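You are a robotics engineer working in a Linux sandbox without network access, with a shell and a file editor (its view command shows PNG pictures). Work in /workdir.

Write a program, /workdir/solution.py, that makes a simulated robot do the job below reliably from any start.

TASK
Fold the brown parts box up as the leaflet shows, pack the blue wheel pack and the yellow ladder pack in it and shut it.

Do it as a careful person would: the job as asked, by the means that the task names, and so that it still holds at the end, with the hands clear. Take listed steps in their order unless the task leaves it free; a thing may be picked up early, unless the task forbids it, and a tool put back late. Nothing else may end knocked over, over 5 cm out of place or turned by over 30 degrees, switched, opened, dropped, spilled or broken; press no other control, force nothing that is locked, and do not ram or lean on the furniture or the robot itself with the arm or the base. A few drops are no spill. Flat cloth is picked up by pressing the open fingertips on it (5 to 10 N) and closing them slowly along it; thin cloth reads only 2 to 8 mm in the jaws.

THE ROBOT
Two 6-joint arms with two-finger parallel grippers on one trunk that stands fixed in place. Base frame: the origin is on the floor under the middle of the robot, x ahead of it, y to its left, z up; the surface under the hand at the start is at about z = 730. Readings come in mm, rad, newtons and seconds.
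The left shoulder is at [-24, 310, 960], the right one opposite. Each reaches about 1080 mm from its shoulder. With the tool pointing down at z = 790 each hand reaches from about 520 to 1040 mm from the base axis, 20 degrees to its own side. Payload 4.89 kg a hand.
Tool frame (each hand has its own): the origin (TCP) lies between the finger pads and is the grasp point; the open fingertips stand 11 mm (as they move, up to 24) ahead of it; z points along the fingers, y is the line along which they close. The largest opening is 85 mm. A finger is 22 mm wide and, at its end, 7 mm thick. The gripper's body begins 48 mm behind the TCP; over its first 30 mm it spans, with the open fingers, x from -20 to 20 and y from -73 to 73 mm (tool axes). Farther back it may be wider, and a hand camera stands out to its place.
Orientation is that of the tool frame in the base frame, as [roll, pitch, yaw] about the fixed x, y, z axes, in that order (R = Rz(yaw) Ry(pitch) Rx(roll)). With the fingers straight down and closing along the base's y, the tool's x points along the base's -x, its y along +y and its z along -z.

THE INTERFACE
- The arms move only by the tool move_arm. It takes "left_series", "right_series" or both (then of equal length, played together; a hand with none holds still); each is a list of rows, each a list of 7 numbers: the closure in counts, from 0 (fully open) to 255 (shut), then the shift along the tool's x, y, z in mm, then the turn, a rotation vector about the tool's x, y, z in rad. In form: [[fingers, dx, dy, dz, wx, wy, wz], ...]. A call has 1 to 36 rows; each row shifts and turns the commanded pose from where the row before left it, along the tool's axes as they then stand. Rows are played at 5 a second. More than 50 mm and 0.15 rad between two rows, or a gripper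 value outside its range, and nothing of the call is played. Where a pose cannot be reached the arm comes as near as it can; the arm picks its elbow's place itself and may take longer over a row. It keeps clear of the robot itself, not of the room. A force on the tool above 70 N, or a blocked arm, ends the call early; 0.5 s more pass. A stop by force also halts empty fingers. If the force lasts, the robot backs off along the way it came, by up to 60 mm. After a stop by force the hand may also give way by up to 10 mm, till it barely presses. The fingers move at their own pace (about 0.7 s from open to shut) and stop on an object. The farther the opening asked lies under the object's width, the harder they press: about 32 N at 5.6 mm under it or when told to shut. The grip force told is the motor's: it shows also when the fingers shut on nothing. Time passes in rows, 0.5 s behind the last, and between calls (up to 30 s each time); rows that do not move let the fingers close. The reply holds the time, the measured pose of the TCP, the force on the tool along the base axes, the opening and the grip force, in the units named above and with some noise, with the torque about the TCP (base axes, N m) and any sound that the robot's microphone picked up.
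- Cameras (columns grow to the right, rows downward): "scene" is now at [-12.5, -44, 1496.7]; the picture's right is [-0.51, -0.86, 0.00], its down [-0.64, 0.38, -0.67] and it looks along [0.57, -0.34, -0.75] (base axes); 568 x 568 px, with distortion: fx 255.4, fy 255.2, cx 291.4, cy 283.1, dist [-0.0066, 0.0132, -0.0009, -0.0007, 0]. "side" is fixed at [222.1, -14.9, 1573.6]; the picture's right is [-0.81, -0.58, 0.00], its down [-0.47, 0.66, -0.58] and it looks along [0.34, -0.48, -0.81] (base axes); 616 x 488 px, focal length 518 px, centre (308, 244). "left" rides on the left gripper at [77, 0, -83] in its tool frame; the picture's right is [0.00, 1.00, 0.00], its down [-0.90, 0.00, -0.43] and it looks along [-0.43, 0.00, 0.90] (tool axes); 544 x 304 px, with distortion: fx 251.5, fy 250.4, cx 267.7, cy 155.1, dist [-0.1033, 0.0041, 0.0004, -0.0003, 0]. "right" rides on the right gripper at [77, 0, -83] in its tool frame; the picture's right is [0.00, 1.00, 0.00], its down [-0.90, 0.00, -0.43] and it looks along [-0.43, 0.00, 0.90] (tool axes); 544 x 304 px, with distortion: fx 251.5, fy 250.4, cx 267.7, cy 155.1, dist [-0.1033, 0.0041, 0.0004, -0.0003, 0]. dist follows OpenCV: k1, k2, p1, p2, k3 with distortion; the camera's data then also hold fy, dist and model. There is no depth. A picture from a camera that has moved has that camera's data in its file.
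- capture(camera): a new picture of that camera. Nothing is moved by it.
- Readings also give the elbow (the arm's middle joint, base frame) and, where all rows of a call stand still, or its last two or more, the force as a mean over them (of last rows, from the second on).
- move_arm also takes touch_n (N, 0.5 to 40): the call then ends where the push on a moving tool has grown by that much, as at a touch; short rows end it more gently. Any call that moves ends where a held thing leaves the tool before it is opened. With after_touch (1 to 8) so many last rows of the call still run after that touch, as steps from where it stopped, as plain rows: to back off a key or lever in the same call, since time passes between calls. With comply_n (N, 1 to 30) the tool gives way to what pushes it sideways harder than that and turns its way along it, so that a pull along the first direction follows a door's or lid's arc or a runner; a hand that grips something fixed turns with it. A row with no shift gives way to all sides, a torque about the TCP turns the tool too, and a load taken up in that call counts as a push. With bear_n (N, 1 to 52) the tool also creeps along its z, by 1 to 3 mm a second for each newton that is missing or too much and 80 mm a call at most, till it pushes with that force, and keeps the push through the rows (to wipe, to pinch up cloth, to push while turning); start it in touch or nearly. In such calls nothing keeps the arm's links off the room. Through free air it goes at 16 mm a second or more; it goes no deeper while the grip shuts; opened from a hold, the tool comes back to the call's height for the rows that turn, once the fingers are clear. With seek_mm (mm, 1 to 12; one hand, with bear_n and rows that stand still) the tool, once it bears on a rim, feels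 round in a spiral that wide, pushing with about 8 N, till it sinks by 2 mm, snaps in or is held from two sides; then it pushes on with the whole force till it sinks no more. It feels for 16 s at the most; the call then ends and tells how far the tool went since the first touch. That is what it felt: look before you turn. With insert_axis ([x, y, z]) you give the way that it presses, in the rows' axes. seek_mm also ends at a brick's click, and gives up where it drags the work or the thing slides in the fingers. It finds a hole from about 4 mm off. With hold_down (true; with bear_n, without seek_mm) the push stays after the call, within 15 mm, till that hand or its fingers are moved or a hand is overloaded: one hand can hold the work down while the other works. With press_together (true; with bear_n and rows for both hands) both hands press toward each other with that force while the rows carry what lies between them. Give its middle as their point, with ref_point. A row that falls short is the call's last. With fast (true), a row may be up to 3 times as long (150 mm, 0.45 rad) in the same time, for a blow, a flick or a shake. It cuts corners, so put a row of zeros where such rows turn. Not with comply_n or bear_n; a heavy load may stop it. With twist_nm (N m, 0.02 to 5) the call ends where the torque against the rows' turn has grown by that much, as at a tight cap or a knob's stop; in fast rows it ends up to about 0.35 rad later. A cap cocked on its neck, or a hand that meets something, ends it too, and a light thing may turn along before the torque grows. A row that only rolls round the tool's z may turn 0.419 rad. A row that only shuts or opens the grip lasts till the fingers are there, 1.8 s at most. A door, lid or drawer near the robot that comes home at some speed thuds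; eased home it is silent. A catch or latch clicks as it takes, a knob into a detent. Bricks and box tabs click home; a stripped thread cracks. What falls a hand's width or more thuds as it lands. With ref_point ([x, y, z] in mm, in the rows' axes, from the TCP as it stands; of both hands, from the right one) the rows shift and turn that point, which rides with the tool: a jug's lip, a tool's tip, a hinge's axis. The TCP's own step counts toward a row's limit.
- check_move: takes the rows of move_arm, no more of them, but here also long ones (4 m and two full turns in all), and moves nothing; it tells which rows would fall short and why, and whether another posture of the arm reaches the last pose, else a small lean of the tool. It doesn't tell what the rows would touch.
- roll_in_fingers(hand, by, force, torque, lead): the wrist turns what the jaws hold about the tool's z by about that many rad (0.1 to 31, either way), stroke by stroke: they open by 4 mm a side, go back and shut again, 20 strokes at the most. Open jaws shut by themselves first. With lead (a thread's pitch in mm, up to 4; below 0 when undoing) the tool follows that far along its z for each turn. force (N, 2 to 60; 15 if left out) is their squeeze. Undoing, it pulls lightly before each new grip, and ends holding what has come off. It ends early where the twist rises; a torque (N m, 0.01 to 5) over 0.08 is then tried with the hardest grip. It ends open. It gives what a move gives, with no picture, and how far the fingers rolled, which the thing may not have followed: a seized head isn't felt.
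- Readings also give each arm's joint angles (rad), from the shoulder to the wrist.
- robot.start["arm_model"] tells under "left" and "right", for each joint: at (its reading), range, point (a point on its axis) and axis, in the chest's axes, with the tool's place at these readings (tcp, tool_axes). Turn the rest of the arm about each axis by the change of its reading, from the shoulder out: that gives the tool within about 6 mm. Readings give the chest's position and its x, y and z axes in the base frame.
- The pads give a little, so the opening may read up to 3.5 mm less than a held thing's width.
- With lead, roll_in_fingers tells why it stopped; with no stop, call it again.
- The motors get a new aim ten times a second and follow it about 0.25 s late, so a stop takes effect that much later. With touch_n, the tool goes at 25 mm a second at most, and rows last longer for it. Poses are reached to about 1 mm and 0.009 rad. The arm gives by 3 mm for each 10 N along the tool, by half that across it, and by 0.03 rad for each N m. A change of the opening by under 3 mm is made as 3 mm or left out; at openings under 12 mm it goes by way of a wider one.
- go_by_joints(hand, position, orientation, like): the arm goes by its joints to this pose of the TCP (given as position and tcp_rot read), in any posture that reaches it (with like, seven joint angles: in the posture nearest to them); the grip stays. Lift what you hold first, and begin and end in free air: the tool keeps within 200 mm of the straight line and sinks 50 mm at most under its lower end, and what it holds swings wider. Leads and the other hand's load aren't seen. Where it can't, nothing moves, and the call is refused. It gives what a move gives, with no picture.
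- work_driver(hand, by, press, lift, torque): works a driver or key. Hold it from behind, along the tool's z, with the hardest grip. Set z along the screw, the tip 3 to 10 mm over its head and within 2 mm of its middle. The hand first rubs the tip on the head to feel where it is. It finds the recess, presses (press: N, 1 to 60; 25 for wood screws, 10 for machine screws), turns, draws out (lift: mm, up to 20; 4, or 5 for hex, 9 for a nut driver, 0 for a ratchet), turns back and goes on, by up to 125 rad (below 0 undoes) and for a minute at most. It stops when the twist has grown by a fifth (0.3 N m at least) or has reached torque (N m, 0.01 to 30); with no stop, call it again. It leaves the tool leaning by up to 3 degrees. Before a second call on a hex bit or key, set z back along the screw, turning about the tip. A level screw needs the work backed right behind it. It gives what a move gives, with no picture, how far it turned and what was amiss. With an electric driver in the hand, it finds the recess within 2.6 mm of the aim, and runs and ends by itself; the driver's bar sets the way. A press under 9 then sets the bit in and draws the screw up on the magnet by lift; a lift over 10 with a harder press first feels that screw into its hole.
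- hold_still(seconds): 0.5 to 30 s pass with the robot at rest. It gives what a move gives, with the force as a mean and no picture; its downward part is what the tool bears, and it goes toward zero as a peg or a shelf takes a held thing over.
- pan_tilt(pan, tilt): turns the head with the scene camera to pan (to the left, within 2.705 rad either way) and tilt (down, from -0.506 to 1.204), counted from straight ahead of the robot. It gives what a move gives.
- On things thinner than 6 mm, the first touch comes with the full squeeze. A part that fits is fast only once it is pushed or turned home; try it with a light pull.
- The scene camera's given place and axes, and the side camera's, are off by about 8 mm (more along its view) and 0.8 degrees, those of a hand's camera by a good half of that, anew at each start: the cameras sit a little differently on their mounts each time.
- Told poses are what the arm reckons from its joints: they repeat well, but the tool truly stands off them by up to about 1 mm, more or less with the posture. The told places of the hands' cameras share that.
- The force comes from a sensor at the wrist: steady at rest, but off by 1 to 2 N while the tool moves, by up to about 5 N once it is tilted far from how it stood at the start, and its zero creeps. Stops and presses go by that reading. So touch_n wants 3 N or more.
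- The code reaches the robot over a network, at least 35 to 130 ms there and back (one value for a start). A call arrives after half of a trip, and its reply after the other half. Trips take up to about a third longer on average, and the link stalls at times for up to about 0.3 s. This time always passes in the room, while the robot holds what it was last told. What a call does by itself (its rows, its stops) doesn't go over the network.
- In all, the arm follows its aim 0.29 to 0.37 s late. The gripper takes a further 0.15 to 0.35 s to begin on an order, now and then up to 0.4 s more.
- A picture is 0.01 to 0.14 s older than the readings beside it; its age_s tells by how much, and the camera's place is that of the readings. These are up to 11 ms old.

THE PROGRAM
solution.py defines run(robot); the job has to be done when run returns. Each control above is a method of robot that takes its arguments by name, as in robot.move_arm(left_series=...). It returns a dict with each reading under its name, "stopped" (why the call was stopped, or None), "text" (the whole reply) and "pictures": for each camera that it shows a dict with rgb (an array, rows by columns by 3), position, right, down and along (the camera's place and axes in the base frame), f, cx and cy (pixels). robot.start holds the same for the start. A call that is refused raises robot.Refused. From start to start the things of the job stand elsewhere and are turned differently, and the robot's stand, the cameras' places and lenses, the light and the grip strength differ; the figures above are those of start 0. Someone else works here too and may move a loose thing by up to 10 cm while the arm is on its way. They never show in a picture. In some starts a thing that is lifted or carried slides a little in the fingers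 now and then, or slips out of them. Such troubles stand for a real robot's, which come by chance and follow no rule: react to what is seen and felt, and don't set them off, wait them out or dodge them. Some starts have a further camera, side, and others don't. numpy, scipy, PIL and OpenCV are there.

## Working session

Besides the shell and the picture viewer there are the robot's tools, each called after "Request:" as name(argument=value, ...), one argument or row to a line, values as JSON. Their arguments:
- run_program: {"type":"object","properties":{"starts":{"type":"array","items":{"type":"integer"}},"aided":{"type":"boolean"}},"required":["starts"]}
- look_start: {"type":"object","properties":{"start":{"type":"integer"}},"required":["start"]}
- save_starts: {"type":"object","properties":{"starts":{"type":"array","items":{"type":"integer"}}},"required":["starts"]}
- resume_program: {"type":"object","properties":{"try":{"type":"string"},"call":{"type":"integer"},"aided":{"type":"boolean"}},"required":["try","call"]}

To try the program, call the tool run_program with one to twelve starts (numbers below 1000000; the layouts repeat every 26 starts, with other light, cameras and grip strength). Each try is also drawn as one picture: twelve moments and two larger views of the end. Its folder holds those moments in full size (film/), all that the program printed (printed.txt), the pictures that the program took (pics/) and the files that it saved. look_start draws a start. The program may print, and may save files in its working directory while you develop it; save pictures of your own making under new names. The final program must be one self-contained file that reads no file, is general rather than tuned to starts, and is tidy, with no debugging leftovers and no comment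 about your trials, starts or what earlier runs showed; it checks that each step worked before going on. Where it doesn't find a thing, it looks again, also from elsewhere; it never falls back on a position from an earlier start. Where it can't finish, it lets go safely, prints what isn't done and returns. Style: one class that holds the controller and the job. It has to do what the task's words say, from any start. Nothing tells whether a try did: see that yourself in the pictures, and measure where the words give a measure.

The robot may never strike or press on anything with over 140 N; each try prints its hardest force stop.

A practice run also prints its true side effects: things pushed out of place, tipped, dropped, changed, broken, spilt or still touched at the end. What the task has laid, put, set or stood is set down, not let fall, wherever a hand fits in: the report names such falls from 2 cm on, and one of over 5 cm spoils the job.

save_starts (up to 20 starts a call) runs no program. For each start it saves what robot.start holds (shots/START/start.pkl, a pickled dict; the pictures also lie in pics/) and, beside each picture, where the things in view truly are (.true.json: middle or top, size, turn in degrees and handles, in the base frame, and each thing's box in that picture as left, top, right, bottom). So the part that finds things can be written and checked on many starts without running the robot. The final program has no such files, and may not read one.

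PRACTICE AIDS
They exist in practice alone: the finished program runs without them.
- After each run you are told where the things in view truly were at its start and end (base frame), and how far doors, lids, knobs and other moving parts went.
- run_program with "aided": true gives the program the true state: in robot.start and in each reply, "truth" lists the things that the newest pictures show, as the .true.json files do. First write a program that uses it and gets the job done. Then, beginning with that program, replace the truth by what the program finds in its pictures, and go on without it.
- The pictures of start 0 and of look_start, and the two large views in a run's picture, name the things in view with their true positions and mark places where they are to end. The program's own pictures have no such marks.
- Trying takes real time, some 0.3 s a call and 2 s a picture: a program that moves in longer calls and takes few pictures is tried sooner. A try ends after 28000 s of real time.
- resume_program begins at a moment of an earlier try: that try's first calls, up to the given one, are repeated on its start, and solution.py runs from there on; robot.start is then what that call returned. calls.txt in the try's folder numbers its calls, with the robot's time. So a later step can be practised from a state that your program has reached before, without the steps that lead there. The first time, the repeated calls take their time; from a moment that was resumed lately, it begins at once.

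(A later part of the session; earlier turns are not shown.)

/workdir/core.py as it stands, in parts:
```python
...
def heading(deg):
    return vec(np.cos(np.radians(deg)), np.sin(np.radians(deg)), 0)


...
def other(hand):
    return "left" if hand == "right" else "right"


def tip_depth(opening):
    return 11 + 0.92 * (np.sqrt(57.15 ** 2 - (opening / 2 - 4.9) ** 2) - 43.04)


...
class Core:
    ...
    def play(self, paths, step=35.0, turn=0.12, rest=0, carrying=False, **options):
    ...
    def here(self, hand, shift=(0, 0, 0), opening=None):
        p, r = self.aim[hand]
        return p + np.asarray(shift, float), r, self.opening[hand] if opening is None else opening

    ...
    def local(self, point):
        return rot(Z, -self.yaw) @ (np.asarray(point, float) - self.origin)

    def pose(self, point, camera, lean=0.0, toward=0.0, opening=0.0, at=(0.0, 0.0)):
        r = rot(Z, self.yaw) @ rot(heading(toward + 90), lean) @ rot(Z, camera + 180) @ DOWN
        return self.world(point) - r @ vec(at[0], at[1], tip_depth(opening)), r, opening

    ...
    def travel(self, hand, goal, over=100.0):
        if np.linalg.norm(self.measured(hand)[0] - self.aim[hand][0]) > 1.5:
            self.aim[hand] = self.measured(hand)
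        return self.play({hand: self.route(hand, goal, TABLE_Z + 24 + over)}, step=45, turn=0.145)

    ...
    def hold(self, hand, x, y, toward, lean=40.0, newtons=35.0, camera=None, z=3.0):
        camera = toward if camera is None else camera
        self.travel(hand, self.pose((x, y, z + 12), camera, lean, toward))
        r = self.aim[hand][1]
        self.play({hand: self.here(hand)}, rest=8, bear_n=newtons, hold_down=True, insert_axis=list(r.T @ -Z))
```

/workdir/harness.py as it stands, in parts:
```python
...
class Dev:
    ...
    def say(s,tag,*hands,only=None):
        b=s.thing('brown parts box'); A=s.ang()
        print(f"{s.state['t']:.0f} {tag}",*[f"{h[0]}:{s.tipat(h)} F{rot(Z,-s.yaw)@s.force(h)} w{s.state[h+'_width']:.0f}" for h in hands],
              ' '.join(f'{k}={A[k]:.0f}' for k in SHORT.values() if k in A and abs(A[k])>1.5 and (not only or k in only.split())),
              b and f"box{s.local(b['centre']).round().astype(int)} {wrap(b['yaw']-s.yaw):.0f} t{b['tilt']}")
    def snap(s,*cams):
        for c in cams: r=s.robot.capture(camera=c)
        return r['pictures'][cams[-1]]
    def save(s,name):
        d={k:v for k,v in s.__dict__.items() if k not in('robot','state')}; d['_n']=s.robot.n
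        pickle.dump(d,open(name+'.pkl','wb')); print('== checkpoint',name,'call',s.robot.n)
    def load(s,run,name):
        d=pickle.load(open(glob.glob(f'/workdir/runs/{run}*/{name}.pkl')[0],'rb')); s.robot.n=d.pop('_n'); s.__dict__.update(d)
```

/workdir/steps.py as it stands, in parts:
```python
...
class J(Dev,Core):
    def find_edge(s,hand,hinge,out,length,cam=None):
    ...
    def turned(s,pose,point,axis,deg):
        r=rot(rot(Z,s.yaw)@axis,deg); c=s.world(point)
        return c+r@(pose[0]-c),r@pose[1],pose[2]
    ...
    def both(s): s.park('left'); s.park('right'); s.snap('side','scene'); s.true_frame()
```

```bash
cd /workdir; cat steps.py; cat solution.py; cat clear.py; cat dev.py; cat crop.py
```

```text
from harness import *
class J(Dev,Core):
    def find_edge(s,hand,hinge,out,length,cam=None):
        o=heading(out); hinge=vec(*hinge,0)
        if cam is None: cam=270 if abs(o[0])>.5 else 90-90*SIDE[hand]
        at=(0,-7*np.sign(heading(cam-90)@o))
        P=lambda d,z,opening=0:s.pose(hinge+o*d+Z*z,cam,at=(0,at[1]*(1+opening/14)),opening=opening)
        s.travel(hand,P(length+8,6))
        s.touch(hand,-10*Z)
        s.touch(hand,rot(Z,s.yaw)@o*-18,9,1)
        p,r=s.aim[hand]; d=s.local(p+r@vec(*at,tip_depth(0)))-hinge
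        print('edge %.1f %.1f'%(d@o-length,d[2]))
        hinge=hinge+o*(d@o-length+1)+Z*d[2]
        def arc(a,r): a=np.radians(a); return P(r*np.cos(a)+1.5*np.sin(a),r*np.sin(a))
        return P,arc
    def side(s,hand):
        k=SIDE[hand]
        s.hold(other(hand),-k*20,0,90+90*k,30,40)
        P,arc=s.find_edge(hand,(81.5*k,0),90-90*k,43.5)
        s.play({hand:[arc(a,36) for a in range(0,61,5)]},step=4)
        s.play({hand:[arc(a,33) for a in range(70,141,10)]},step=6,rest=2)
        for x,z in ((57,17),(55,9),(55,6),(55,3)):
            s.play({hand:s.pose((x*k,0,z),270)},step=3,rest=2)
            if z<9: s.say(f'{z}',hand)
        s.play({hand:[arc(a,33) for a in range(140,59,-20)]},step=10,rest=2); s.say('rel')
    def ear(s,hand,end):
        k=SIDE[hand]; hinge=vec(81.5*k,58.3*end,5); r=36
        def P(a): return s.pose(hinge+r*heading(90*end+k*end*a),270)
        s.travel(hand,P(-72),over=70)
        s.play({hand:[P(a) for a in np.linspace(-66,122,24)]},step=6,rest=2); s.say('max',hand)
        s.play({hand:[P(a) for a in np.linspace(110,45,7)]},step=8,rest=2)
        s.play({hand:s.here(hand,60*Z)})
    def slide(s,hand,goal,yaw):
        spot=vec(0,40,3); turn=wrap(yaw-s.yaw); o0,y0=s.world(spot),s.yaw; o1=vec(*goal,TABLE_Z)+rot(Z,yaw)@spot
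        laps=int(np.ceil(abs(turn)*3.0/(2*np.pi*25))); n=max(16*laps,int(np.linalg.norm(o1-o0)/10)+1)
        def P(t,cam,z):
            p=o0+t*(o1-o0)+25*(heading(360*laps*t)-X)+Z*z; r=rot(Z,y0+turn*t+cam+180)@DOWN
            return p-r[:,2]*11,r,85
        cam=min(range(0,360,15),key=lambda c:max(abs(wrist_roll(hand,*P(t,c,0)[:2])) for t in np.linspace(0,1,20)))
        s.travel(hand,P(0,cam,8)); s.touch(hand,-12*Z)
        s.play({hand:P(0,cam,-6)},step=2,rest=2); s.say('press',hand)
        s.play({hand:[P(t,cam,-6) for t in np.arange(1,n+1)/n]},rest=2)
        s.origin,s.yaw=vec(*goal,TABLE_Z),yaw; s.say('slid',hand)
        s.play({hand:s.here(hand,12*Z)},step=3)
    def turned(s,pose,point,axis,deg):
        r=rot(rot(Z,s.yaw)@axis,deg); c=s.world(point)
        return c+r@(pose[0]-c),r@pose[1],pose[2]
    def pitch(s,hand,end,deg,side=71):
        k=SIDE[hand]
        def G(opening,up=0):
            g=s.pose((81.5*k,35*end,11+up),270,opening=0)
            g=s.turned((g[0],g[1],opening),(81.5*k,35*end,25),X,15*end)
            return s.turned(g,(81.5*k,0,1.5),Y,k*(90-side))
        s.travel(hand,G(30,45)); s.play({hand:G(30)},step=15); s.play({hand:G(0)},rest=5)
        T=lambda a:s.turned(G(0),(0,61.5*end,1.5),X,-end*a)
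        for a in np.linspace(0,deg,4)[1:]:
            s.play({hand:[T(b) for b in np.linspace(a-deg/3,a,5)]},rest=2); pass
        s.snap('side','scene')
        s.play({hand:[T(b) for b in np.linspace(deg,0,10)]},rest=2)
        s.play({hand:G(30)},rest=3); s.play({hand:G(30,45)}); s.say('off')
    def top(s,hand,upto=125):
        k=SIDE[hand]
        C=lambda y,z:s.pose((0,y,z),270,35,270,at=(-9,0))
        s.travel(hand,C(-165,16)); s.play({hand:C(-128,15)},step=8,rest=2); s.say('under',hand)
        s.hold(other(hand),-k*4,-86,90+20*k,35,40,z=12); s.say('held',hand,other(hand),only='FW WT IW')
        for a in (55,80,105,upto):
            s.play({hand:C(-107-30*np.cos(np.radians(a)),4+30*np.sin(np.radians(a)))},step=5,rest=2); s.say(f'{a}',hand,only='FW WT IW')
        s.snap('side')
        s.play({hand:[C(-107,34),C(-150,30)]},step=10,rest=2); s.say('off',only='FW WT IW')
        s.hold(other(hand),-k*35,35,90+50*k,30); s.say('moved')
    def front(s,hand):
        k=SIDE[hand]; cam=90-90*k
        C=lambda y,z:s.pose((0,y,z),270,35,270,at=(-9,0))
        s.play({hand:[C(-130,14),C(-100,14)]},step=6,rest=2); s.say('under',hand)
        for a in (45,70,88):
            s.play({hand:C(-63-35*np.cos(np.radians(a)),1.5+35*np.sin(np.radians(a)))},step=5,rest=2); s.say(f'{a}',hand)
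        s.play({hand:[C(-85,30),C(-130,30)]},step=10,rest=2); s.say('off'); s.save('up')
    def roll(s,hand):
        k=SIDE[hand]; cam=90-90*k
        def V(n,f):
            n,f=vec(0,*n),vec(0,*f); d=f-n
            return s.pose((n+f)/2,cam,np.degrees(np.arctan2(d[2],d[1])),270,opening=np.linalg.norm(d))
        s.travel(hand,V((-125,45),(-72,105)))
        for n,f in (((-95,25),(-45,88)),((-78,28),(-36,80)),((-68,28),(-36,64)),((-66,25),(-32,54)),((-65,22),(-30,46)),((-64,20),(-31,36)),((-63,17),(-34,26)),((-63,15),(-41,19)),((-63,15),(-49,15))):
            s.play({hand:V(n,f)},step=4,turn=.06,rest=3); s.say(f'{n}{f}',hand,only='LS RS LFE RFE FW WT IW')
            if f[1] in (64,46,26): s.snap(hand)
        s.play({hand:s.pose((0,-58,15),cam)},step=4,rest=5); s.say('shut',hand); s.snap(hand)
        s.play({hand:s.pose((0,-58,15),cam,opening=30)},rest=4); s.play({hand:s.here(hand,60*Z)}); s.say('rel')
    def on_inner(s,hand,fw,wt,iw,lean,x=0,r=27,deeper=0):
        d=lambda a:vec(0,-np.cos(np.radians(a)),np.sin(np.radians(a)))
        a=fw+wt+iw; n=d(a-90)
        p=vec(x,-61.5,1.5)+43.1*d(fw)+6.8*d(fw+wt)+(1.5-deeper)*n+r*d(a)
        delta=180-a-lean; side=7*np.sign(delta)
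        p=p+side*d(a)-side*d(180-lean)
        return s.pose(p,90-90*SIDE[hand],lean,270)
    def roll(s,hand):
        k=SIDE[hand]; show='LS RS LFE RFE FW WT IW'
        s.hold(other(hand),-k*35,35,90+50*k,30)
        s.travel(hand,s.pose((0,-175,8),90-90*k,35,270))
        s.play({hand:[s.pose((0,-140,14),90-90*k,35,270)]+[s.on_inner(hand,a,3,3,35) for a in range(40,71,10)]},step=6,rest=2); s.say('70',hand,only=show)
        for q in ((85,5,5,30),(92,15,12,30),(92,35,12,25),(92,55,12,15),(92,70,12,10),(90,85,12,0)):
            s.play({hand:s.on_inner(hand,*q)},step=4,turn=.06,rest=2); s.say(f'{q}',hand,only=show)
        s.snap(hand); s.save('level')
    def tuck(s,hand):
        k=SIDE[hand]; show='LS RS LFE RFE FW WT IW'; o=other(hand)
        s.play({hand:s.on_inner(hand,91,80,20,-10,r=36)},step=3,turn=.06,rest=2); s.say('out',hand,only=show)
        s.play({o:s.here(o,rot(Z,s.yaw)@vec(-8*k,8,15))},step=3)
        B=lambda y,z=40:s.pose((0,y,z),270,45,270,at=(-9,0))
        s.travel(o,s.pose((-220*k,-20,100),270,30,90+90*k),over=60); s.travel(o,s.pose((-160*k,-150,70),270,40,270),over=60); s.travel(o,B(-90),over=40)
        s.play({o:B(-61)},step=4,rest=2); s.say('backed',hand,o,only=show)
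        for q in ((91,88,45,-20),(91,89,60,-28),(91,86,72,-30),(91,84,85,-30),(91,84,95,-30)):
            s.play({hand:s.on_inner(hand,*q,r=36)},step=4,turn=.06,rest=2); s.say(f'{q}',hand,o,only=show)
        for d in (3,6,9):
            s.play({hand:s.on_inner(hand,91,84,95,-30,r=36,deeper=d),o:B(-61+d)},step=2,rest=3); s.say('home',hand,o,only=show)
        s.snap(hand)
        s.play({hand:s.on_inner(hand,90,90,90,-30,deeper=-15),o:B(-80)},step=3,rest=3); s.say('rel',only=show)
    def flap(s,hand,hinge,out,length,upto=172):
        P,arc=s.find_edge(hand,hinge,out,length); r=length-7.5
        s.play({hand:[arc(a,r) for a in range(0,61,5)]},step=4)
        s.play({hand:[arc(a,r-2) for a in range(70,141,10)]},step=6,rest=2); s.say('140',hand,only='LW RW FL')
        for z in (10,7,5,3):
            s.play({hand:P(-r+3+7,z)},step=3,rest=2); s.say(f'{z}',hand,only='LW RW FL')
        s.play({hand:[arc(a,r-2) for a in range(140,59,-20)]},step=10,rest=2); s.say('rel',only='LW RW FL')
    def both(s): s.park('left'); s.park('right'); s.snap('side','scene'); s.true_frame()
import sys; sys.path.insert(0,'/workdir')
from steps import *
def run(robot):
    j=J(robot); j.load('024','front'); j.snap('side','scene')
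    j.hold('left',-30,-53,240,30,25,z=50); j.ear('right',1); j.both()
    j.hold('right',30,-53,300,30,25,z=50); j.ear('left',1); j.both(); j.say('ears'); j.save('backears')
    j.hold('left',-20,165,180,30,40); j.flap('right',(77.5,175),0,34.5); j.both()
    j.hold('right',20,165,0,30,40); j.flap('left',(-77.5,175),180,34.5); j.both()
    j.hold('right',5,118,285,30,40); j.flap('left',(0,217.6),90,35.4); j.both(); j.say('flaps'); j.save('flaps')
    j.pitch('left',1,60,90); j.both(); j.say('pitched'); j.save('raised')
import numpy as np,itertools
from core import tip_depth
def boxes(w):
    t=tip_depth(w); h=w/2; B=[]
    for s in (1,-1):
        B.append(((-11,11),sorted((s*h,s*(h+7))),(t-38,t)))
        B.append(((-8,8),sorted((s*h,s*(h+13))),(t-42,t-8)))
        B.append(((-14,14),sorted((s*h,s*(h+24))),(t-48,t-38)))
    B+= [((-19,19),(-38-.8*h,38+.8*h),(-40,t-48)),((-20,20),(-52-.5*h,52+.5*h),(-56,-40)),((-24,24),(-63-.25*h,63+.25*h),(-80,-56)),
         ((-38,38),(-42,42),(-200,-80)),((58,102),(-22,22),(-122,-74)),((30,70),(-15,15),(-130,-105)),((-55,-25),(-20,20),(-108,-66)),((-50,50),(-50,50),(-295,-200))]
    B=np.array(B,float); return B.mean(2),(B[:,:,1]-B[:,:,0])/2
G=np.array([g for g in itertools.product((-1,-.5,0,.5,1),repeat=3) if sum(abs(v)==1 for v in g)>=2])
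def points(pose):
    c,h=boxes(pose[2]); P=(c[:,None]+h[:,None]*G).reshape(-1,3); return pose[0]+P@pose[1].T
def dist(P,pose):
    c,h=boxes(pose[2]); q=np.abs(((P-pose[0])@pose[1])[:,None]-c)-h
    return (np.linalg.norm(np.maximum(q,0),axis=2)+np.minimum(q.max(2),0)).min()
def gap(a,b): return min(dist(points(a),b),dist(points(b),a))
def low(a): return points(a)[6*len(G):,2].min()-730
import json,glob,pickle,numpy as np,cv2
from PIL import Image
def loadpic(f):
    d=json.load(open(f.replace('.png','.json')))
    d={k:(np.array(v,float) if isinstance(v,list) else v) for k,v in d.items()}
    d['rgb']=np.array(Image.open(f).convert('RGB')); return d
def project(p,P):
    d=np.asarray(P,float)-p['position']
    z=d@p['along']; x=d@p['right']/z; y=d@p['down']/z
    if 'dist' in p:
        k1,k2,p1,p2,k3=p['dist']; r2=x*x+y*y; g=1+k1*r2+k2*r2*r2+k3*r2**3
        x,y=x*g+2*p1*x*y+p2*(r2+2*x*x),y*g+p1*(r2+2*y*y)+2*p2*x*y
        x=np.where((r2>2.6)|(z<=0),1e3,x)
    return np.stack([p['cx']+p['f']*x,p['cy']+p.get('fy',p['f'])*y],-1)
def rect(p,c,yaw,xr,yr,s=3,z=733):
    u,v=np.meshgrid(np.arange(xr[0],xr[1],1/s),np.arange(yr[1],yr[0],-1/s))
    P=np.stack([c[0]+u*np.cos(yaw)-v*np.sin(yaw),c[1]+u*np.sin(yaw)+v*np.cos(yaw),u*0+z],-1)
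    q=project(p,P).astype(np.float32)
    return cv2.remap(p['rgb'],q[...,0],q[...,1],cv2.INTER_CUBIC)
def truth(s):
    T={}
    for f in glob.glob(f'/workdir/shots/{s}/pics/*.true.json'):
        for t in json.load(open(f))['things']: T[t['name']]=t
    return T
import sys,json,numpy as np
from PIL import Image, ImageDraw
# crop.py run x y z half(px) scale files...: crops round a world point
from dev import *
import glob
run=glob.glob(f'/workdir/runs/{sys.argv[1]}*')[0]; P=np.array([float(a) for a in sys.argv[2:5]]); half=int(sys.argv[5]); sc=float(sys.argv[6])
ims=[]
for n in sys.argv[7:]:
    f=glob.glob(f'{run}/pics/{n}*.png')[0]; j=json.load(open(f[:-4]+'.json')); d=P-np.array(j['position'])
    u=j['cx']+j['f']*(d@j['right'])/(d@j['along']); v=j['cy']+j['f']*(d@j['down'])/(d@j['along'])
    h=half if 'side' in f or 'scene' in f else 150
    m=Image.open(f).convert('RGB').crop((int(u-h),int(v-h),int(u+h),int(v+h))).resize((int(2*half*sc),)*2,Image.LANCZOS); ImageDraw.Draw(m).text((3,3),f.split('/')[-1],fill=(255,255,0)); ims.append(m)
c=min(len(ims),4); w=ims[0].width; W=Image.new('RGB',(w*c,w*((len(ims)+c-1)//c)))
for i,m in enumerate(ims): W.paste(m,(w*(i%c),w*(i//c)))
W.save('/workdir/m.png')
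```

```bash
cd /workdir; ls runs; ls runs/025*; ls runs/025*/pics; cat runs/025*/printed.txt | tail -50; ls pics | head -30; cat shots/9/pics/*scene*.true.json | head -c 5000
```

```text
003_start6
004_start9
005_start5
006_start9
007_start9
008_start9
009_start9
010_start9
011_start9
012_start9
013_start9
014_start9
015_start9
016_start9
017_start9
018_start9
019_start9
020_start9
021_start9
022_start9
023_start9
024_start9
025_start9
backears.pkl
calls.txt
film
film.png
flaps.pkl
pics
printed.txt
raised.pkl
solution.py
149_scene.json
149_scene.png
150_side.json
150_side.png
151_scene.json
151_scene.png
161_side.json
161_side.png
162_scene.json
162_scene.png
172_side.json
172_side.png
173_scene.json
173_scene.png
190_side.json
190_side.png
191_scene.json
191_scene.png
207_side.json
207_side.png
208_scene.json
208_scene.png
224_side.json
224_side.png
225_scene.json
225_scene.png
232_side.json
232_side.png
233_scene.json
233_scene.png
239_side.json
239_side.png
240_scene.json
240_scene.png
  ! 271.1  ['heard: click, click']
279 max r:[51.  38.8  4.6] F[ 0.1  0.4 -0. ] w0 LS=90 RS=90 LFE=90 RFE=90 LBE=-40 RBE=150 FW=90 WT=81 IW=98 box[0 1 2] 0 t0
301 max l:[-50.6  39.7   5.1] F[1.8 0.4 0.8] w0 LS=90 RS=90 LFE=90 RFE=90 LBE=147 RBE=78 FW=91 WT=81 IW=98 box[0 0 1] 0 t0
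311 ears LS=90 RS=90 LFE=90 RFE=90 LBE=76 RBE=78 FW=89 WT=81 IW=98 box[0 0 2] 0 t0
== checkpoint backears call 136
edge -2.1 -0.4
  ! 333.3  ['right hand out of reach, approached as far as the arm can: row 6 (row 6: joint 3 at its end (1 is at the shoulder); short by 6.0 mm and 0.0 rad)']
333 140 r:[ 77.  174.8  29.9] F[ 2.6  1.  11.2] w0 RW=102 box[0 1 2] 0 t0
  ! 335.6  ['right hand out of reach, approached as far as the arm can: row 8 (row 8: joint 3 at its end (1 is at the shoulder); short by 4.0 mm and 0.0 rad)']
336 10 r:[ 69.3 173.    8.3] F[4.  1.6 5.4] w0 RW=151 box[0 1 2] 0 t0
  ! 336.8  ['right hand out of reach, approached as far as the arm can: row 2 (row 2: joint 3 at its end (1 is at the shoulder); short by 3.0 mm and 0.017 rad)']
337 7 r:[ 68.3 172.7   7.2] F[4.1 1.7 5.3] w0 RW=156 box[0 1 2] 0 t0
  ! 337.9  ['right hand out of reach, approached as far as the arm can: row 2 (row 2: joint 3 at its end (1 is at the shoulder); short by 3.0 mm and 0.017 rad)']
338 5 r:[ 67.8 172.5   6.1] F[2.4 1.9 5.5] w0 RW=162 box[0 1 2] 0 t0
  ! 339.1  ['right hand out of reach, approached as far as the arm can: row 2 (row 2: joint 3 at its end (1 is at the shoulder); short by 4.0 mm and 0.017 rad)']
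339 3 r:[ 67.2 172.4   4.4] F[2.  2.6 5.9] w0 RW=169 box[0 1 2] 0 t0
  ! 340.2  ['right hand out of reach, approached as far as the arm can: row 2 (row 2: joint 3 at its end (1 is at the shoulder); short by 7.0 mm and 0.017 rad)']
340 rel RW=158 box[0 1 2] 0 t0
  ! 345.5  ['right hand out of reach, approached as far as the arm can: row 2 (row 2: joint 3 at its end (1 is at the shoulder); short by 21.0 mm and 0.0 rad)']
  ! 346.9  ['right hand out of reach, approached as far as the arm can: row 2 (row 2: joint 3 at its end (1 is at the shoulder); short by 18.0 mm and 0.0 rad)']
edge -1.0 0.0
366 140 l:[-66.1 176.1  16. ] F[ 1.5 -0.4  0.7] w0 RW=158 box[15  2  2] -2 t0
368 10 l:[-66.9 176.3  10. ] F[ 1.5 -0.8  1. ] w0 RW=158 box[15  2  2] -2 t0
369 7 l:[-66.9 176.4   6.8] F[ 1.6 -0.1  0.6] w0 RW=158 box[15  2  2] -2 t0
370 5 l:[-66.9 175.7   4.7] F[ 1.6 -0.2  0.7] w0 RW=158 box[15  2  2] -2 t0
372 3 l:[-67.  176.2   3.1] F[1.5 0.  1.4] w0 RW=158 box[15  2  2] -2 t0
374 rel RW=158 box[15  2  2] -2 t0
edge -1.1 0.0
403 140 l:[  0.7 204.7  18.4] F[1.4 0.5 4.9] w0 FL=139 RW=93 box[0 1 2] 0 t0
405 10 l:[  0.9 205.6  13. ] F[ 1.8 -0.5  5.2] w0 FL=149 RW=93 box[0 1 2] 0 t0
406 7 l:[  1.3 205.4   9.5] F[ 1.  -0.3  4.9] w0 FL=158 RW=93 box[0 1 2] 0 t0
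408 5 l:[  1.1 205.2   7.7] F[ 2.1 -1.7  5.7] w0 FL=164 RW=93 box[0 1 2] 0 t0
409 3 l:[  0.9 205.1   5.2] F[ 0.6 -2.   5.5] w0 FL=170 RW=93 box[0 1 2] 0 t0
411 rel FL=95 RW=93 box[0 1 2] 0 t0
418 flaps LS=90 RS=90 LFE=90 RFE=90 LBE=76 RBE=78 FW=89 WT=81 IW=98 RW=93 box[0 0 2] 0 t0
== checkpoint flaps call 184
439 off LS=90 RS=88 LFE=90 RFE=90 LBE=78 RBE=78 FW=89 WT=81 IW=98 BW=15 box[2 2 1] 0 t0
443 pitched LS=90 RS=88 LFE=90 RFE=90 LBE=78 RBE=78 FW=89 WT=81 IW=98 RW=93 box[0 0 1] 0 t0
== checkpoint raised call 199
{"time_s": 0.0, "things": [{"name": "brown parts box", "centre": [703.0, 110.0, 731.0], "size": [163.0, 123.0, 3.0], "yaw": -96.0, "tilt": 0, "foot_top_z": [730.0, 733.0], "box": [274, 298, 318, 327]}, {"name": "blue wheel pack", "centre": [961.0, -131.0, 747.0], "size": [100.0, 46.0, 17.0], "yaw": -23.0, "tilt": 0, "foot_top_z": [739.0, 756.0], "box": [345, 270, 361, 286]}, {"name": "brown parts box inside", "top": [705.0, 110.0, 733.0], "size": [136.0, 86.0], "yaw": -96.0}, {"name": "yellow ladder pack", "centre": [927.0, -214.0, 747.0], "size": [120.0, 34.0, 17.0], "yaw": -23.0, "tilt": 0, "foot_top_z": [739.0, 756.0], "box": [362, 275, 378, 294]}, {"name": "brown parts box left front ear", "centre": [629.0, 222.0, 731.0], "handles": [[607.0, 215.0, 731.0]], "moves": "turns", "axis": [0.1, 0.99, 0.0], "pivot": [656.0, 220.0, 731.0], "now": -0.0, "shut_open": [90.0, 0.0], "box": [262, 316, 274, 328]}, {"name": "brown parts box left side", "centre": [714.0, 213.0, 731.0], "moves": "turns", "axis": [0.99, -0.1, 0.0], "pivot": [712.0, 192.0, 731.0], "now": 0.0, "shut_open": [90.0, 0.0], "box": [265, 298, 283, 319]}, {"name": "brown parts box left back ear", "centre": [796.0, 204.0, 731.0], "handles": [[813.0, 194.0, 731.0]], "moves": "turns", "axis": [-0.1, -0.99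, 0.0], "pivot": [772.0, 208.0, 731.0], "now": 0.0, "shut_open": [90.0, 0.0], "box": [274, 291, 285, 299]}, {"name": "brown parts box front wall", "centre": [620.0, 119.0, 731.0], "moves": "turns", "axis": [0.1, 0.99, 0.0], "pivot": [642.0, 117.0, 731.0], "now": -0.0, "shut_open": [90.0, 0.0], "box": [270, 319, 312, 335]}, {"name": "brown parts box wall top", "centre": [596.0, 122.0, 731.0], "moves": "turns", "axis": [0.1, 0.99, 0.0], "pivot": [599.0, 121.0, 731.0], "now": -0.0, "shut_open": [90.0, 0.0], "box": [271, 327, 309, 336]}, {"name": "brown parts box inner wall", "centre": [571.0, 124.0, 731.0], "handles": [[558.0, 125.0, 731.0]], "moves": "turns", "axis": [0.1, 0.99, 0.0], "pivot": [592.0, 122.0, 731.0], "now": 0.0, "shut_open": [90.0, 0.0], "box": [268, 327, 309, 345]}, {"name": "spares project board", "centre": [944.0, -172.0, 734.0], "size": [160.0, 200.0, 9.0], "yaw": -23.0, "tilt": 0, "foot_top_z": [730.0, 739.0], "box": [336, 268, 386, 301]}, {"name": "brown parts box right side", "centre": [693.0, 8.0, 731.0], "moves": "turns", "axis": [-0.99, 0.1, 0.0], "pivot": [695.0, 29.0, 731.0], "now": 0.0, "shut_open": [90.0, 0.0], "box": [312, 306, 328, 329]}, {"name": "brown parts box right back ear", "centre": [775.0, 0.0, 731.0], "handles": [[793.0, 2.0, 731.0]], "moves": "turns", "axis": [-0.1, -0.99, 0.0], "pivot": [750.0, 1.0, 731.0], "now": 0.0, "shut_open": [90.0, 0.0], "box": [319, 298, 328, 308]}, {"name": "brown parts box back wall", "centre": [786.0, 102.0, 731.0], "moves": "turns", "axis": [-0.1, -0.99, 0.0], "pivot": [764.0, 104.0, 731.0], "now": -0.0, "shut_open": [90.0, 0.0], "box": [283, 293, 320, 306]}, {"name": "brown parts box left lid wing", "centre": [876.0, 186.0, 731.0], "handles": [[887.0, 196.0, 731.0]], "moves": "turns", "axis": [0.99,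 -0.1, 0.0], "pivot": [872.0, 170.0, 731.0], "now": 0.0, "shut_open": [90.0, 0.0], "box": [283, 279, 292, 292]}, {"name": "brown parts box right front ear", "centre": [608.0, 17.0, 731.0], "handles": [[587.0, 23.0, 731.0]], "moves": "turns", "axis": [0.1, 0.99, 0.0], "pivot": [635.0, 13.0, 731.0], "now": -0.0, "shut_open": [90.0, 0.0], "box": [310, 327, 322, 339]}]}
```

View /workdir/start0/pics/000_side.png

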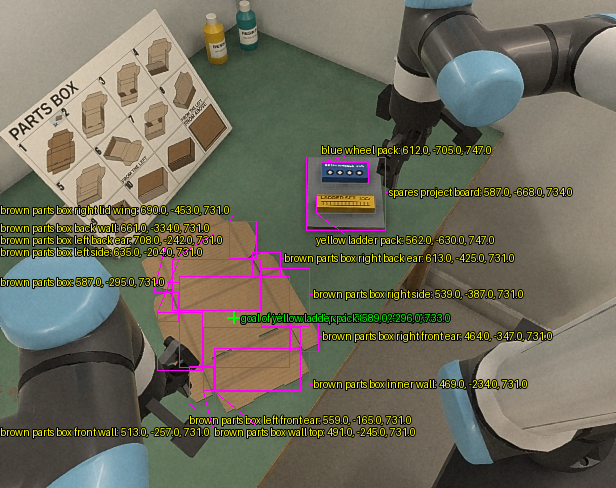

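```bash
cd /workdir; python crop.py 025 680 140 740 130 3 190 232 239; ls pics; ls runs/003*/pics runs/005*/pics | head -40
```

```text
runs/003_start6/pics:
000_left.json
000_left.png
000_right.json
000_right.png
000_scene.json
000_scene.png
000_side.json
000_side.png
003_left.json
003_left.png
005_left.json
005_left.png
008_left.json
008_left.png
010_left.json
010_left.png
012_left.json
012_left.png
016_left.json
016_left.png
018_left.json
018_left.png
021_left.json
021_left.png

runs/005_start5/pics:
000_left.json
000_left.png
000_right.json
000_right.png
000_scene.json
000_scene.png
000_side.json
000_side.png
006_right.json
006_right.png
010_right.json
010_right.png
013_right.json
```

View /workdir/m.png

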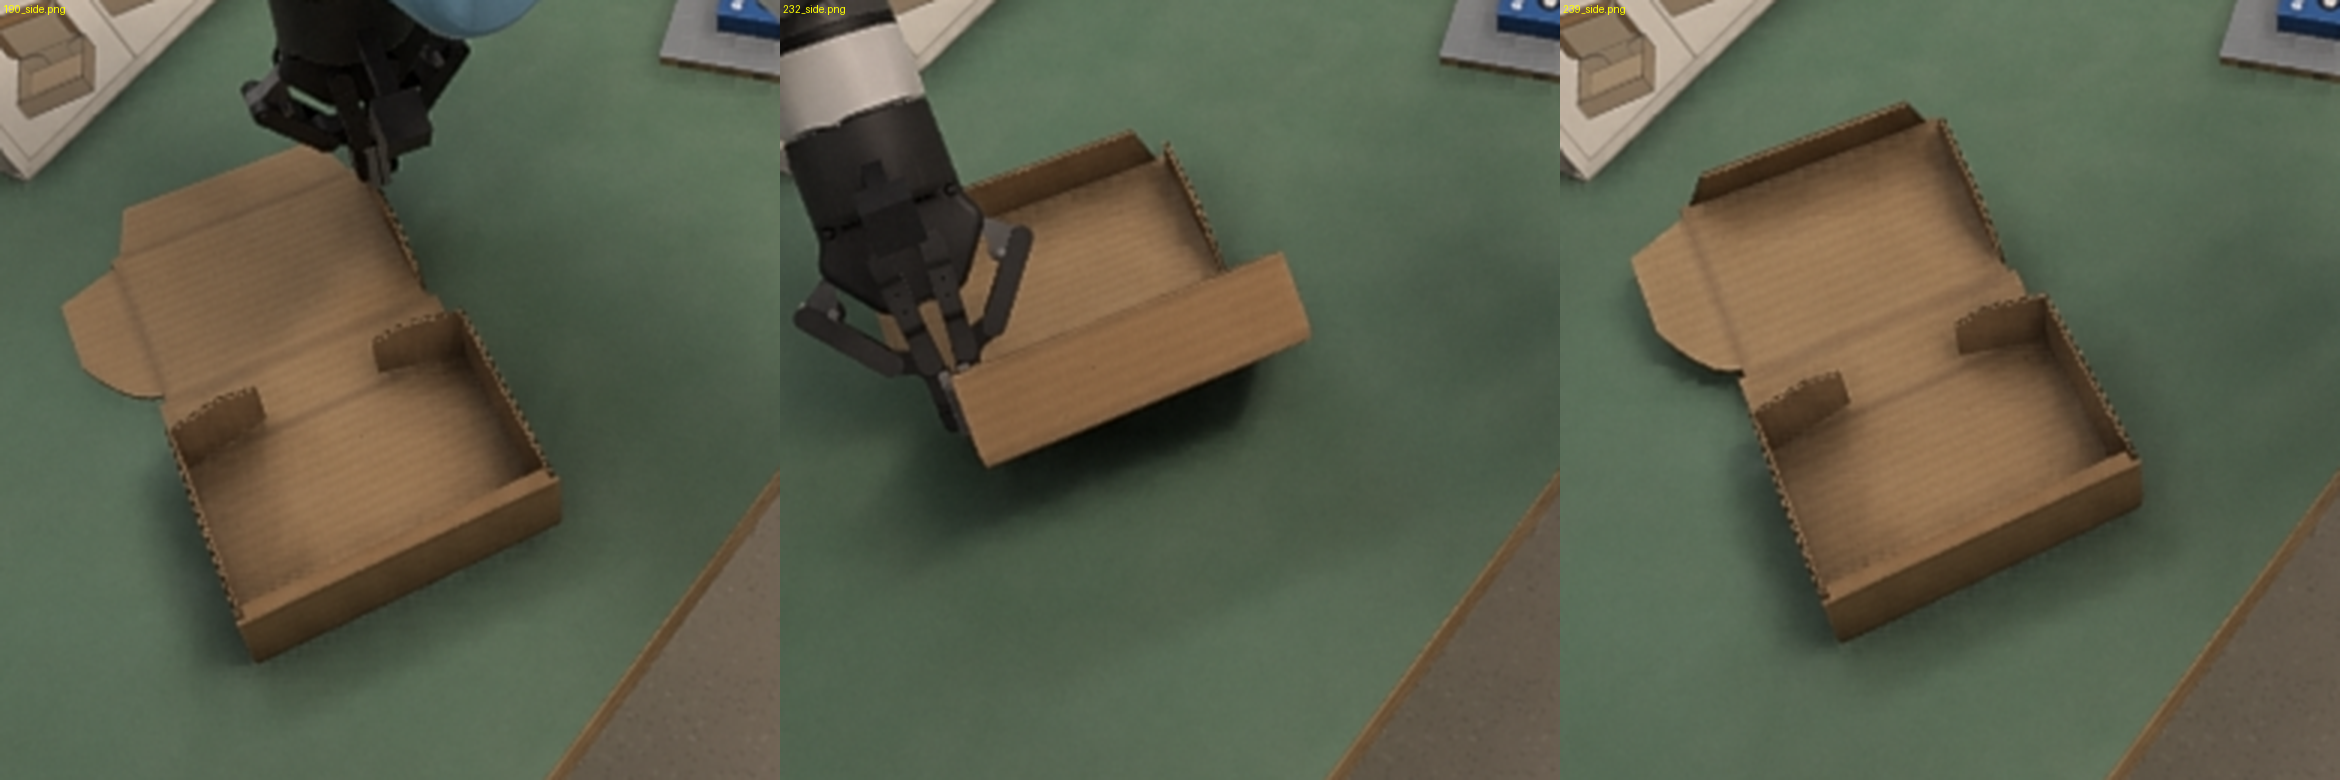

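```bash
cd /workdir
cat >> steps.py <<'E'
    def flap(s,hand,hinge,out,length,low=3):
        P,arc=s.find_edge(hand,hinge,out,length); r=length-7.5
        def L(g,deg):
            if out==90: return g
            c=s.local(g[0]+g[1]@vec(0,0,tip_depth(0))); g=s.turned(g,c,heading(out+90),deg); return g[0]+Z*7*np.sin(np.radians(deg)),g[1],g[2]
        s.play({hand:[arc(a,r) for a in range(0,61,5)]},step=4)
        s.play({hand:[L(arc(a,r-2),(a-60)/8) for a in range(70,141,10)]},step=6,rest=2)
        for z in (10,low):
            s.play({hand:L(P(-r+3+7,z),10)},step=3,rest=2)
        s.say('low',hand,only='LW RW FL BW LID')
        s.play({hand:[L(arc(a,r-2),10) for a in range(140,59,-20)]},step=10,rest=2); s.say('rel',only='LW RW FL BW LID')
    def back(s,hand,deg=85):
        k=SIDE[hand]; show='BW LID LBE RBE LS'
        s.hold(other(hand),-k*20,150,90+90*k,30,30)
        def G(opening,up=0):
            g=s.pose((81.5*k,15,12+up),270,40,270); return g[0],g[1],opening
        s.travel(hand,G(30,55)); s.play({hand:G(30)},step=15); s.play({hand:G(0)},rest=5)
        T=lambda a,o=0:s.turned(G(o),(0,61.5,1.5),X,-a)
        for a in np.linspace(0,deg,4)[1:]:
            s.play({hand:[T(b) for b in np.linspace(a-deg/3,a,5)]},rest=2); s.say(f'{a:.0f}',hand,only=show)
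        s.snap('side')
        s.play({hand:[T(b) for b in np.linspace(deg,0,12)]},rest=2); s.say('flat',hand,only=show)
        s.play({hand:[T(b) for b in (7,15)]},rest=2); s.say('15',hand,only=show)
        s.play({hand:T(15,30)},rest=4); s.play({hand:s.here(hand,60*Z)}); s.say('off',only=show)
E
cat > solution.py <<'E'
import sys; sys.path.insert(0,'/workdir')
from steps import *
def run(robot):
    j=J(robot); j.load('025','backears'); j.snap('side','scene')
    j.back('left'); j.snap('side'); j.save('back')
    j.flap('left',(-77.5,175),180,34.5)
    j.hold('left',-20,150,180,30,40); j.flap('right',(77.5,175),0,34.5)
    j.hold('right',20,150,0,30,40); j.flap('left',(0,217.6),90,35.4); j.both(); j.say('flaps'); j.save('flaps')
E
```

```text
(no output)
```

Request:
resume_program(
  try="025_start9",
  call=136,
  aided=true,
)

```text
start 9: the program ran to its end; ended at 428 s after 48 calls; force stops 1, the hardest at 70 N; side effects: none; picture: runs/026_start9/film.png
truly, at the start (base frame, mm): brown parts box middle [703.0, 110.0, 731.0], turned -96.0 degrees; blue wheel pack middle [961.0, -131.0, 747.0], turned -23.0 degrees; brown parts box inside top [705.0, 110.0, 733.0], turned -96.0 degrees; yellow ladder pack middle [927.0, -214.0, 747.0], turned -23.0 degrees; brown parts box left front ear middle [629.0, 222.0, 731.0], turned to -0.0 degrees (shut 90.0, open 0.0); brown parts box left side middle [714.0, 213.0, 731.0], turned to 0.0 degrees (shut 90.0, open 0.0); brown parts box left back ear middle [796.0, 204.0, 731.0], turned to 0.0 degrees (shut 90.0, open 0.0); brown parts box front wall middle [620.0, 119.0, 731.0], turned to -0.0 degrees (shut 90.0, open 0.0); brown parts box wall top middle [596.0, 122.0, 731.0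], turned to -0.0 degrees (shut 90.0, open 0.0); brown parts box inner wall middle [571.0, 124.0, 731.0], turned to 0.0 degrees (shut 90.0, open 0.0); spares project board middle [944.0, -172.0, 734.0], turned -23.0 degrees; brown parts box right side middle [693.0, 8.0, 731.0], turned to 0.0 degrees (shut 90.0, open 0.0); brown parts box right back ear middle [775.0, 0.0, 731.0], turned to 0.0 degrees (shut 90.0, open 0.0); brown parts box back wall middle [786.0, 102.0, 731.0], turned to -0.0 degrees (shut 90.0, open 0.0); brown parts box left lid wing middle [876.0, 186.0, 731.0], turned to 0.0 degrees (shut 90.0, open 0.0); brown parts box right front ear middle [608.0, 17.0, 731.0], turned to -0.0 degrees (shut 90.0, open 0.0)
truly, at the end (base frame, mm): brown parts box middle [617.0, 157.0, 731.0], turned -70.0 degrees; blue wheel pack middle [961.0, -131.0, 747.0], turned -23.0 degrees; brown parts box inside top [619.0, 158.0, 733.0], turned -70.0 degrees; yellow ladder pack middle [927.0, -214.0, 747.0], turned -23.0 degrees; brown parts box right side middle [646.0, 80.0, 753.0], turned to 88.6 degrees (shut 90.0, open 0.0); brown parts box left side middle [590.0, 234.0, 753.0], turned to 90.0 degrees (shut 90.0, open 0.0); brown parts box left back ear middle [658.0, 233.0, 753.0], turned to 76.2 degrees (shut 90.0, open 0.0); brown parts box right back ear middle [697.0, 124.0, 753.0], turned to 77.4 degrees (shut 90.0, open 0.0); brown parts box wall top middle [562.0, 137.0, 775.0], turned to 81.0 degrees (shut 90.0, open 0.0); brown parts box left lid wing middle [741.0, 286.0, 762.0], turned to 83.8 degrees (shut 90.0, open 0.0); brown parts box inner wall middle [566.0, 138.0, 754.0], turned to 98.0 degrees (shut 90.0, open 0.0); brown parts box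 front wall middle [559.0, 136.0, 753.0], turned to 89.4 degrees (shut 90.0, open 0.0); brown parts box right lid wing middle [802.0, 126.0, 747.0], turned to 1.0 degrees (shut 90.0, open 0.0); spares project board middle [944.0, -172.0, 734.0], turned -23.0 degrees; brown parts box back wall middle [695.0, 185.0, 735.0], turned to 8.6 degrees (shut 90.0, open 0.0); brown parts box lid middle [768.0, 212.0, 746.0], turned to 0.0 degrees (shut 90.0, open 0.0)
truly, parts that move: brown parts box left front ear turns from 90 (shut) to 0 (open) degrees: -0 at the start, -0 to -0 on the way, -0 at the end; brown parts box left side turns from 90 (shut) to 0 (open) degrees: 0 at the start, 0 to 90.4 on the way, 90 at the end; brown parts box left back ear turns from 90 (shut) to 0 (open) degrees: 0 at the start, -39.8 to 147.3 on the way, 76.2 at the end; brown parts box front wall turns from 90 (shut) to 0 (open) degrees: -0 at the start, -0 to 90.6 on the way, 89.4 at the end; brown parts box wall top turns from 90 (shut) to 0 (open) degrees: -0 at the start, -0 to 81 on the way, 81 at the end; brown parts box inner wall turns from 90 (shut) to 0 (open) degrees: 0 at the start, 0 to 101.1 on the way, 98 at the end; brown parts box right side turns from 90 (shut) to 0 (open) degrees: 0 at the start, 0 to 90.2 on the way, 88.6 at the end; brown parts box right back ear turns from 90 (shut) to 0 (open) degrees: 0 at the start, -39.2 to 149.6 on the way, 77.4 at the end
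327 28 l:[-81.8  24.9  34.7] F[-3.2 -6.5  5.7] w3 LS=89 LBE=78 RBE=78 BW=18 LID=7 box[ 0  6 32] 1 t25
330 57 l:[-82.2  41.4  46.6] F[-3.6 -8.   3.9] w3 LS=90 LBE=86 RBE=84 BW=44 LID=6 box[ 0 24 53] 0 t50
333 85 l:[-82.5  64.6  49.7] F[-4.5 -8.3  4.1] w3 LS=90 LBE=89 RBE=88 BW=76 LID=3 box[-1 52 64] 0 t79
339 flat l:[-81.7  17.8  13.4] F[-1.   8.   3.6] w3 LS=90 LBE=76 RBE=78 BW=-5 LID=4 box[0 2 3] 0 t1
341 15 l:[-81.1  20.8  24.4] F[ 1.1  4.6 -0.7] w3 LS=90 LBE=76 RBE=78 BW=10 LID=3 box[ 1  4 18] 1 t13
344 off LS=90 LBE=76 RBE=78 BW=9 box[ 1  3 11] 1 t9
== checkpoint back call 152
edge -0.3 -0.1
362 low l:[-67.1 176.2   7.9] F[2.3 0.6 6.3] w0 BW=9 LW=158 box[ 1  3 11] 0 t9
364 rel BW=9 LW=84 box[ 1  3 11] 1 t9
  ! 375.4 stopped in row 18 (right hand): the force on the tool passed its limit at 70 N (the readings are from after th []
edge -9.6 -0.2
391 low r:[ 58.7 175.1   4.1] F[1.  0.2 0. ] w0 BW=8 LW=84 box[-5  1 10] 4 t8
393 rel BW=8 LW=84 box[-5  1 10] 4 t8
edge 0.2 0.0
  ? gap 8 low 48 at 408.0 flap run
  ? gap -5 low 65 at 411.5 flap run
  ? gap -6 low 58 at 414.3 flap run
  ? gap -10 low 51 at 416.0 flap run
418 low l:[  0.6 206.3   5.1] F[ 2.1 -2.1  5.6] w0 BW=8 FL=171 LW=84 box[-5  1 11] 4 t9
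  ? gap -10 low 51 at 417.8 flap run
420 rel BW=8 FL=90 LW=84 box[-5  1 11] 4 t9
  ? gap 5 low 70 at 420.1 travel park
428 flaps LS=90 RS=89 LBE=76 RBE=77 FW=89 WT=81 IW=98 BW=9 LW=84 box[0 0 1] 0 t0
== checkpoint flaps call 184
```

```bash
cd /workdir; sed -n 158,170p runs/026*/calls.txt | cut -c1-400; cat runs/026*/printed.txt | head -5; ls runs/026*/film
```

```text
158 360.3 s move_arm
159 362.1 s move_arm
160 364.4 s move_arm
161 368.4 s move_arm
162 370.9 s move_arm
163 375.4 s move_arm
164 376.6 s move_arm
165 381.0 s move_arm
166 384.6 s move_arm
167 387.3 s move_arm
168 389.1 s move_arm
169 390.8 s move_arm
170 393.2 s move_arm
327 28 l:[-81.8  24.9  34.7] F[-3.2 -6.5  5.7] w3 LS=89 LBE=78 RBE=78 BW=18 LID=7 box[ 0  6 32] 1 t25
330 57 l:[-82.2  41.4  46.6] F[-3.6 -8.   3.9] w3 LS=90 LBE=86 RBE=84 BW=44 LID=6 box[ 0 24 53] 0 t50
333 85 l:[-82.5  64.6  49.7] F[-4.5 -8.3  4.1] w3 LS=90 LBE=89 RBE=88 BW=76 LID=3 box[-1 52 64] 0 t79
339 flat l:[-81.7  17.8  13.4] F[-1.   8.   3.6] w3 LS=90 LBE=76 RBE=78 BW=-5 LID=4 box[0 2 3] 0 t1
341 15 l:[-81.1  20.8  24.4] F[ 1.1  4.6 -0.7] w3 LS=90 LBE=76 RBE=78 BW=10 LID=3 box[ 1  4 18] 1 t13
00_266s.png
01_282s.png
02_301s.png
03_311s.png
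04_311s.png
05_330s.png
06_349s.png
07_368s.png
08_389s.png
09_412s.png
10_428s.png
11_428s.png
```

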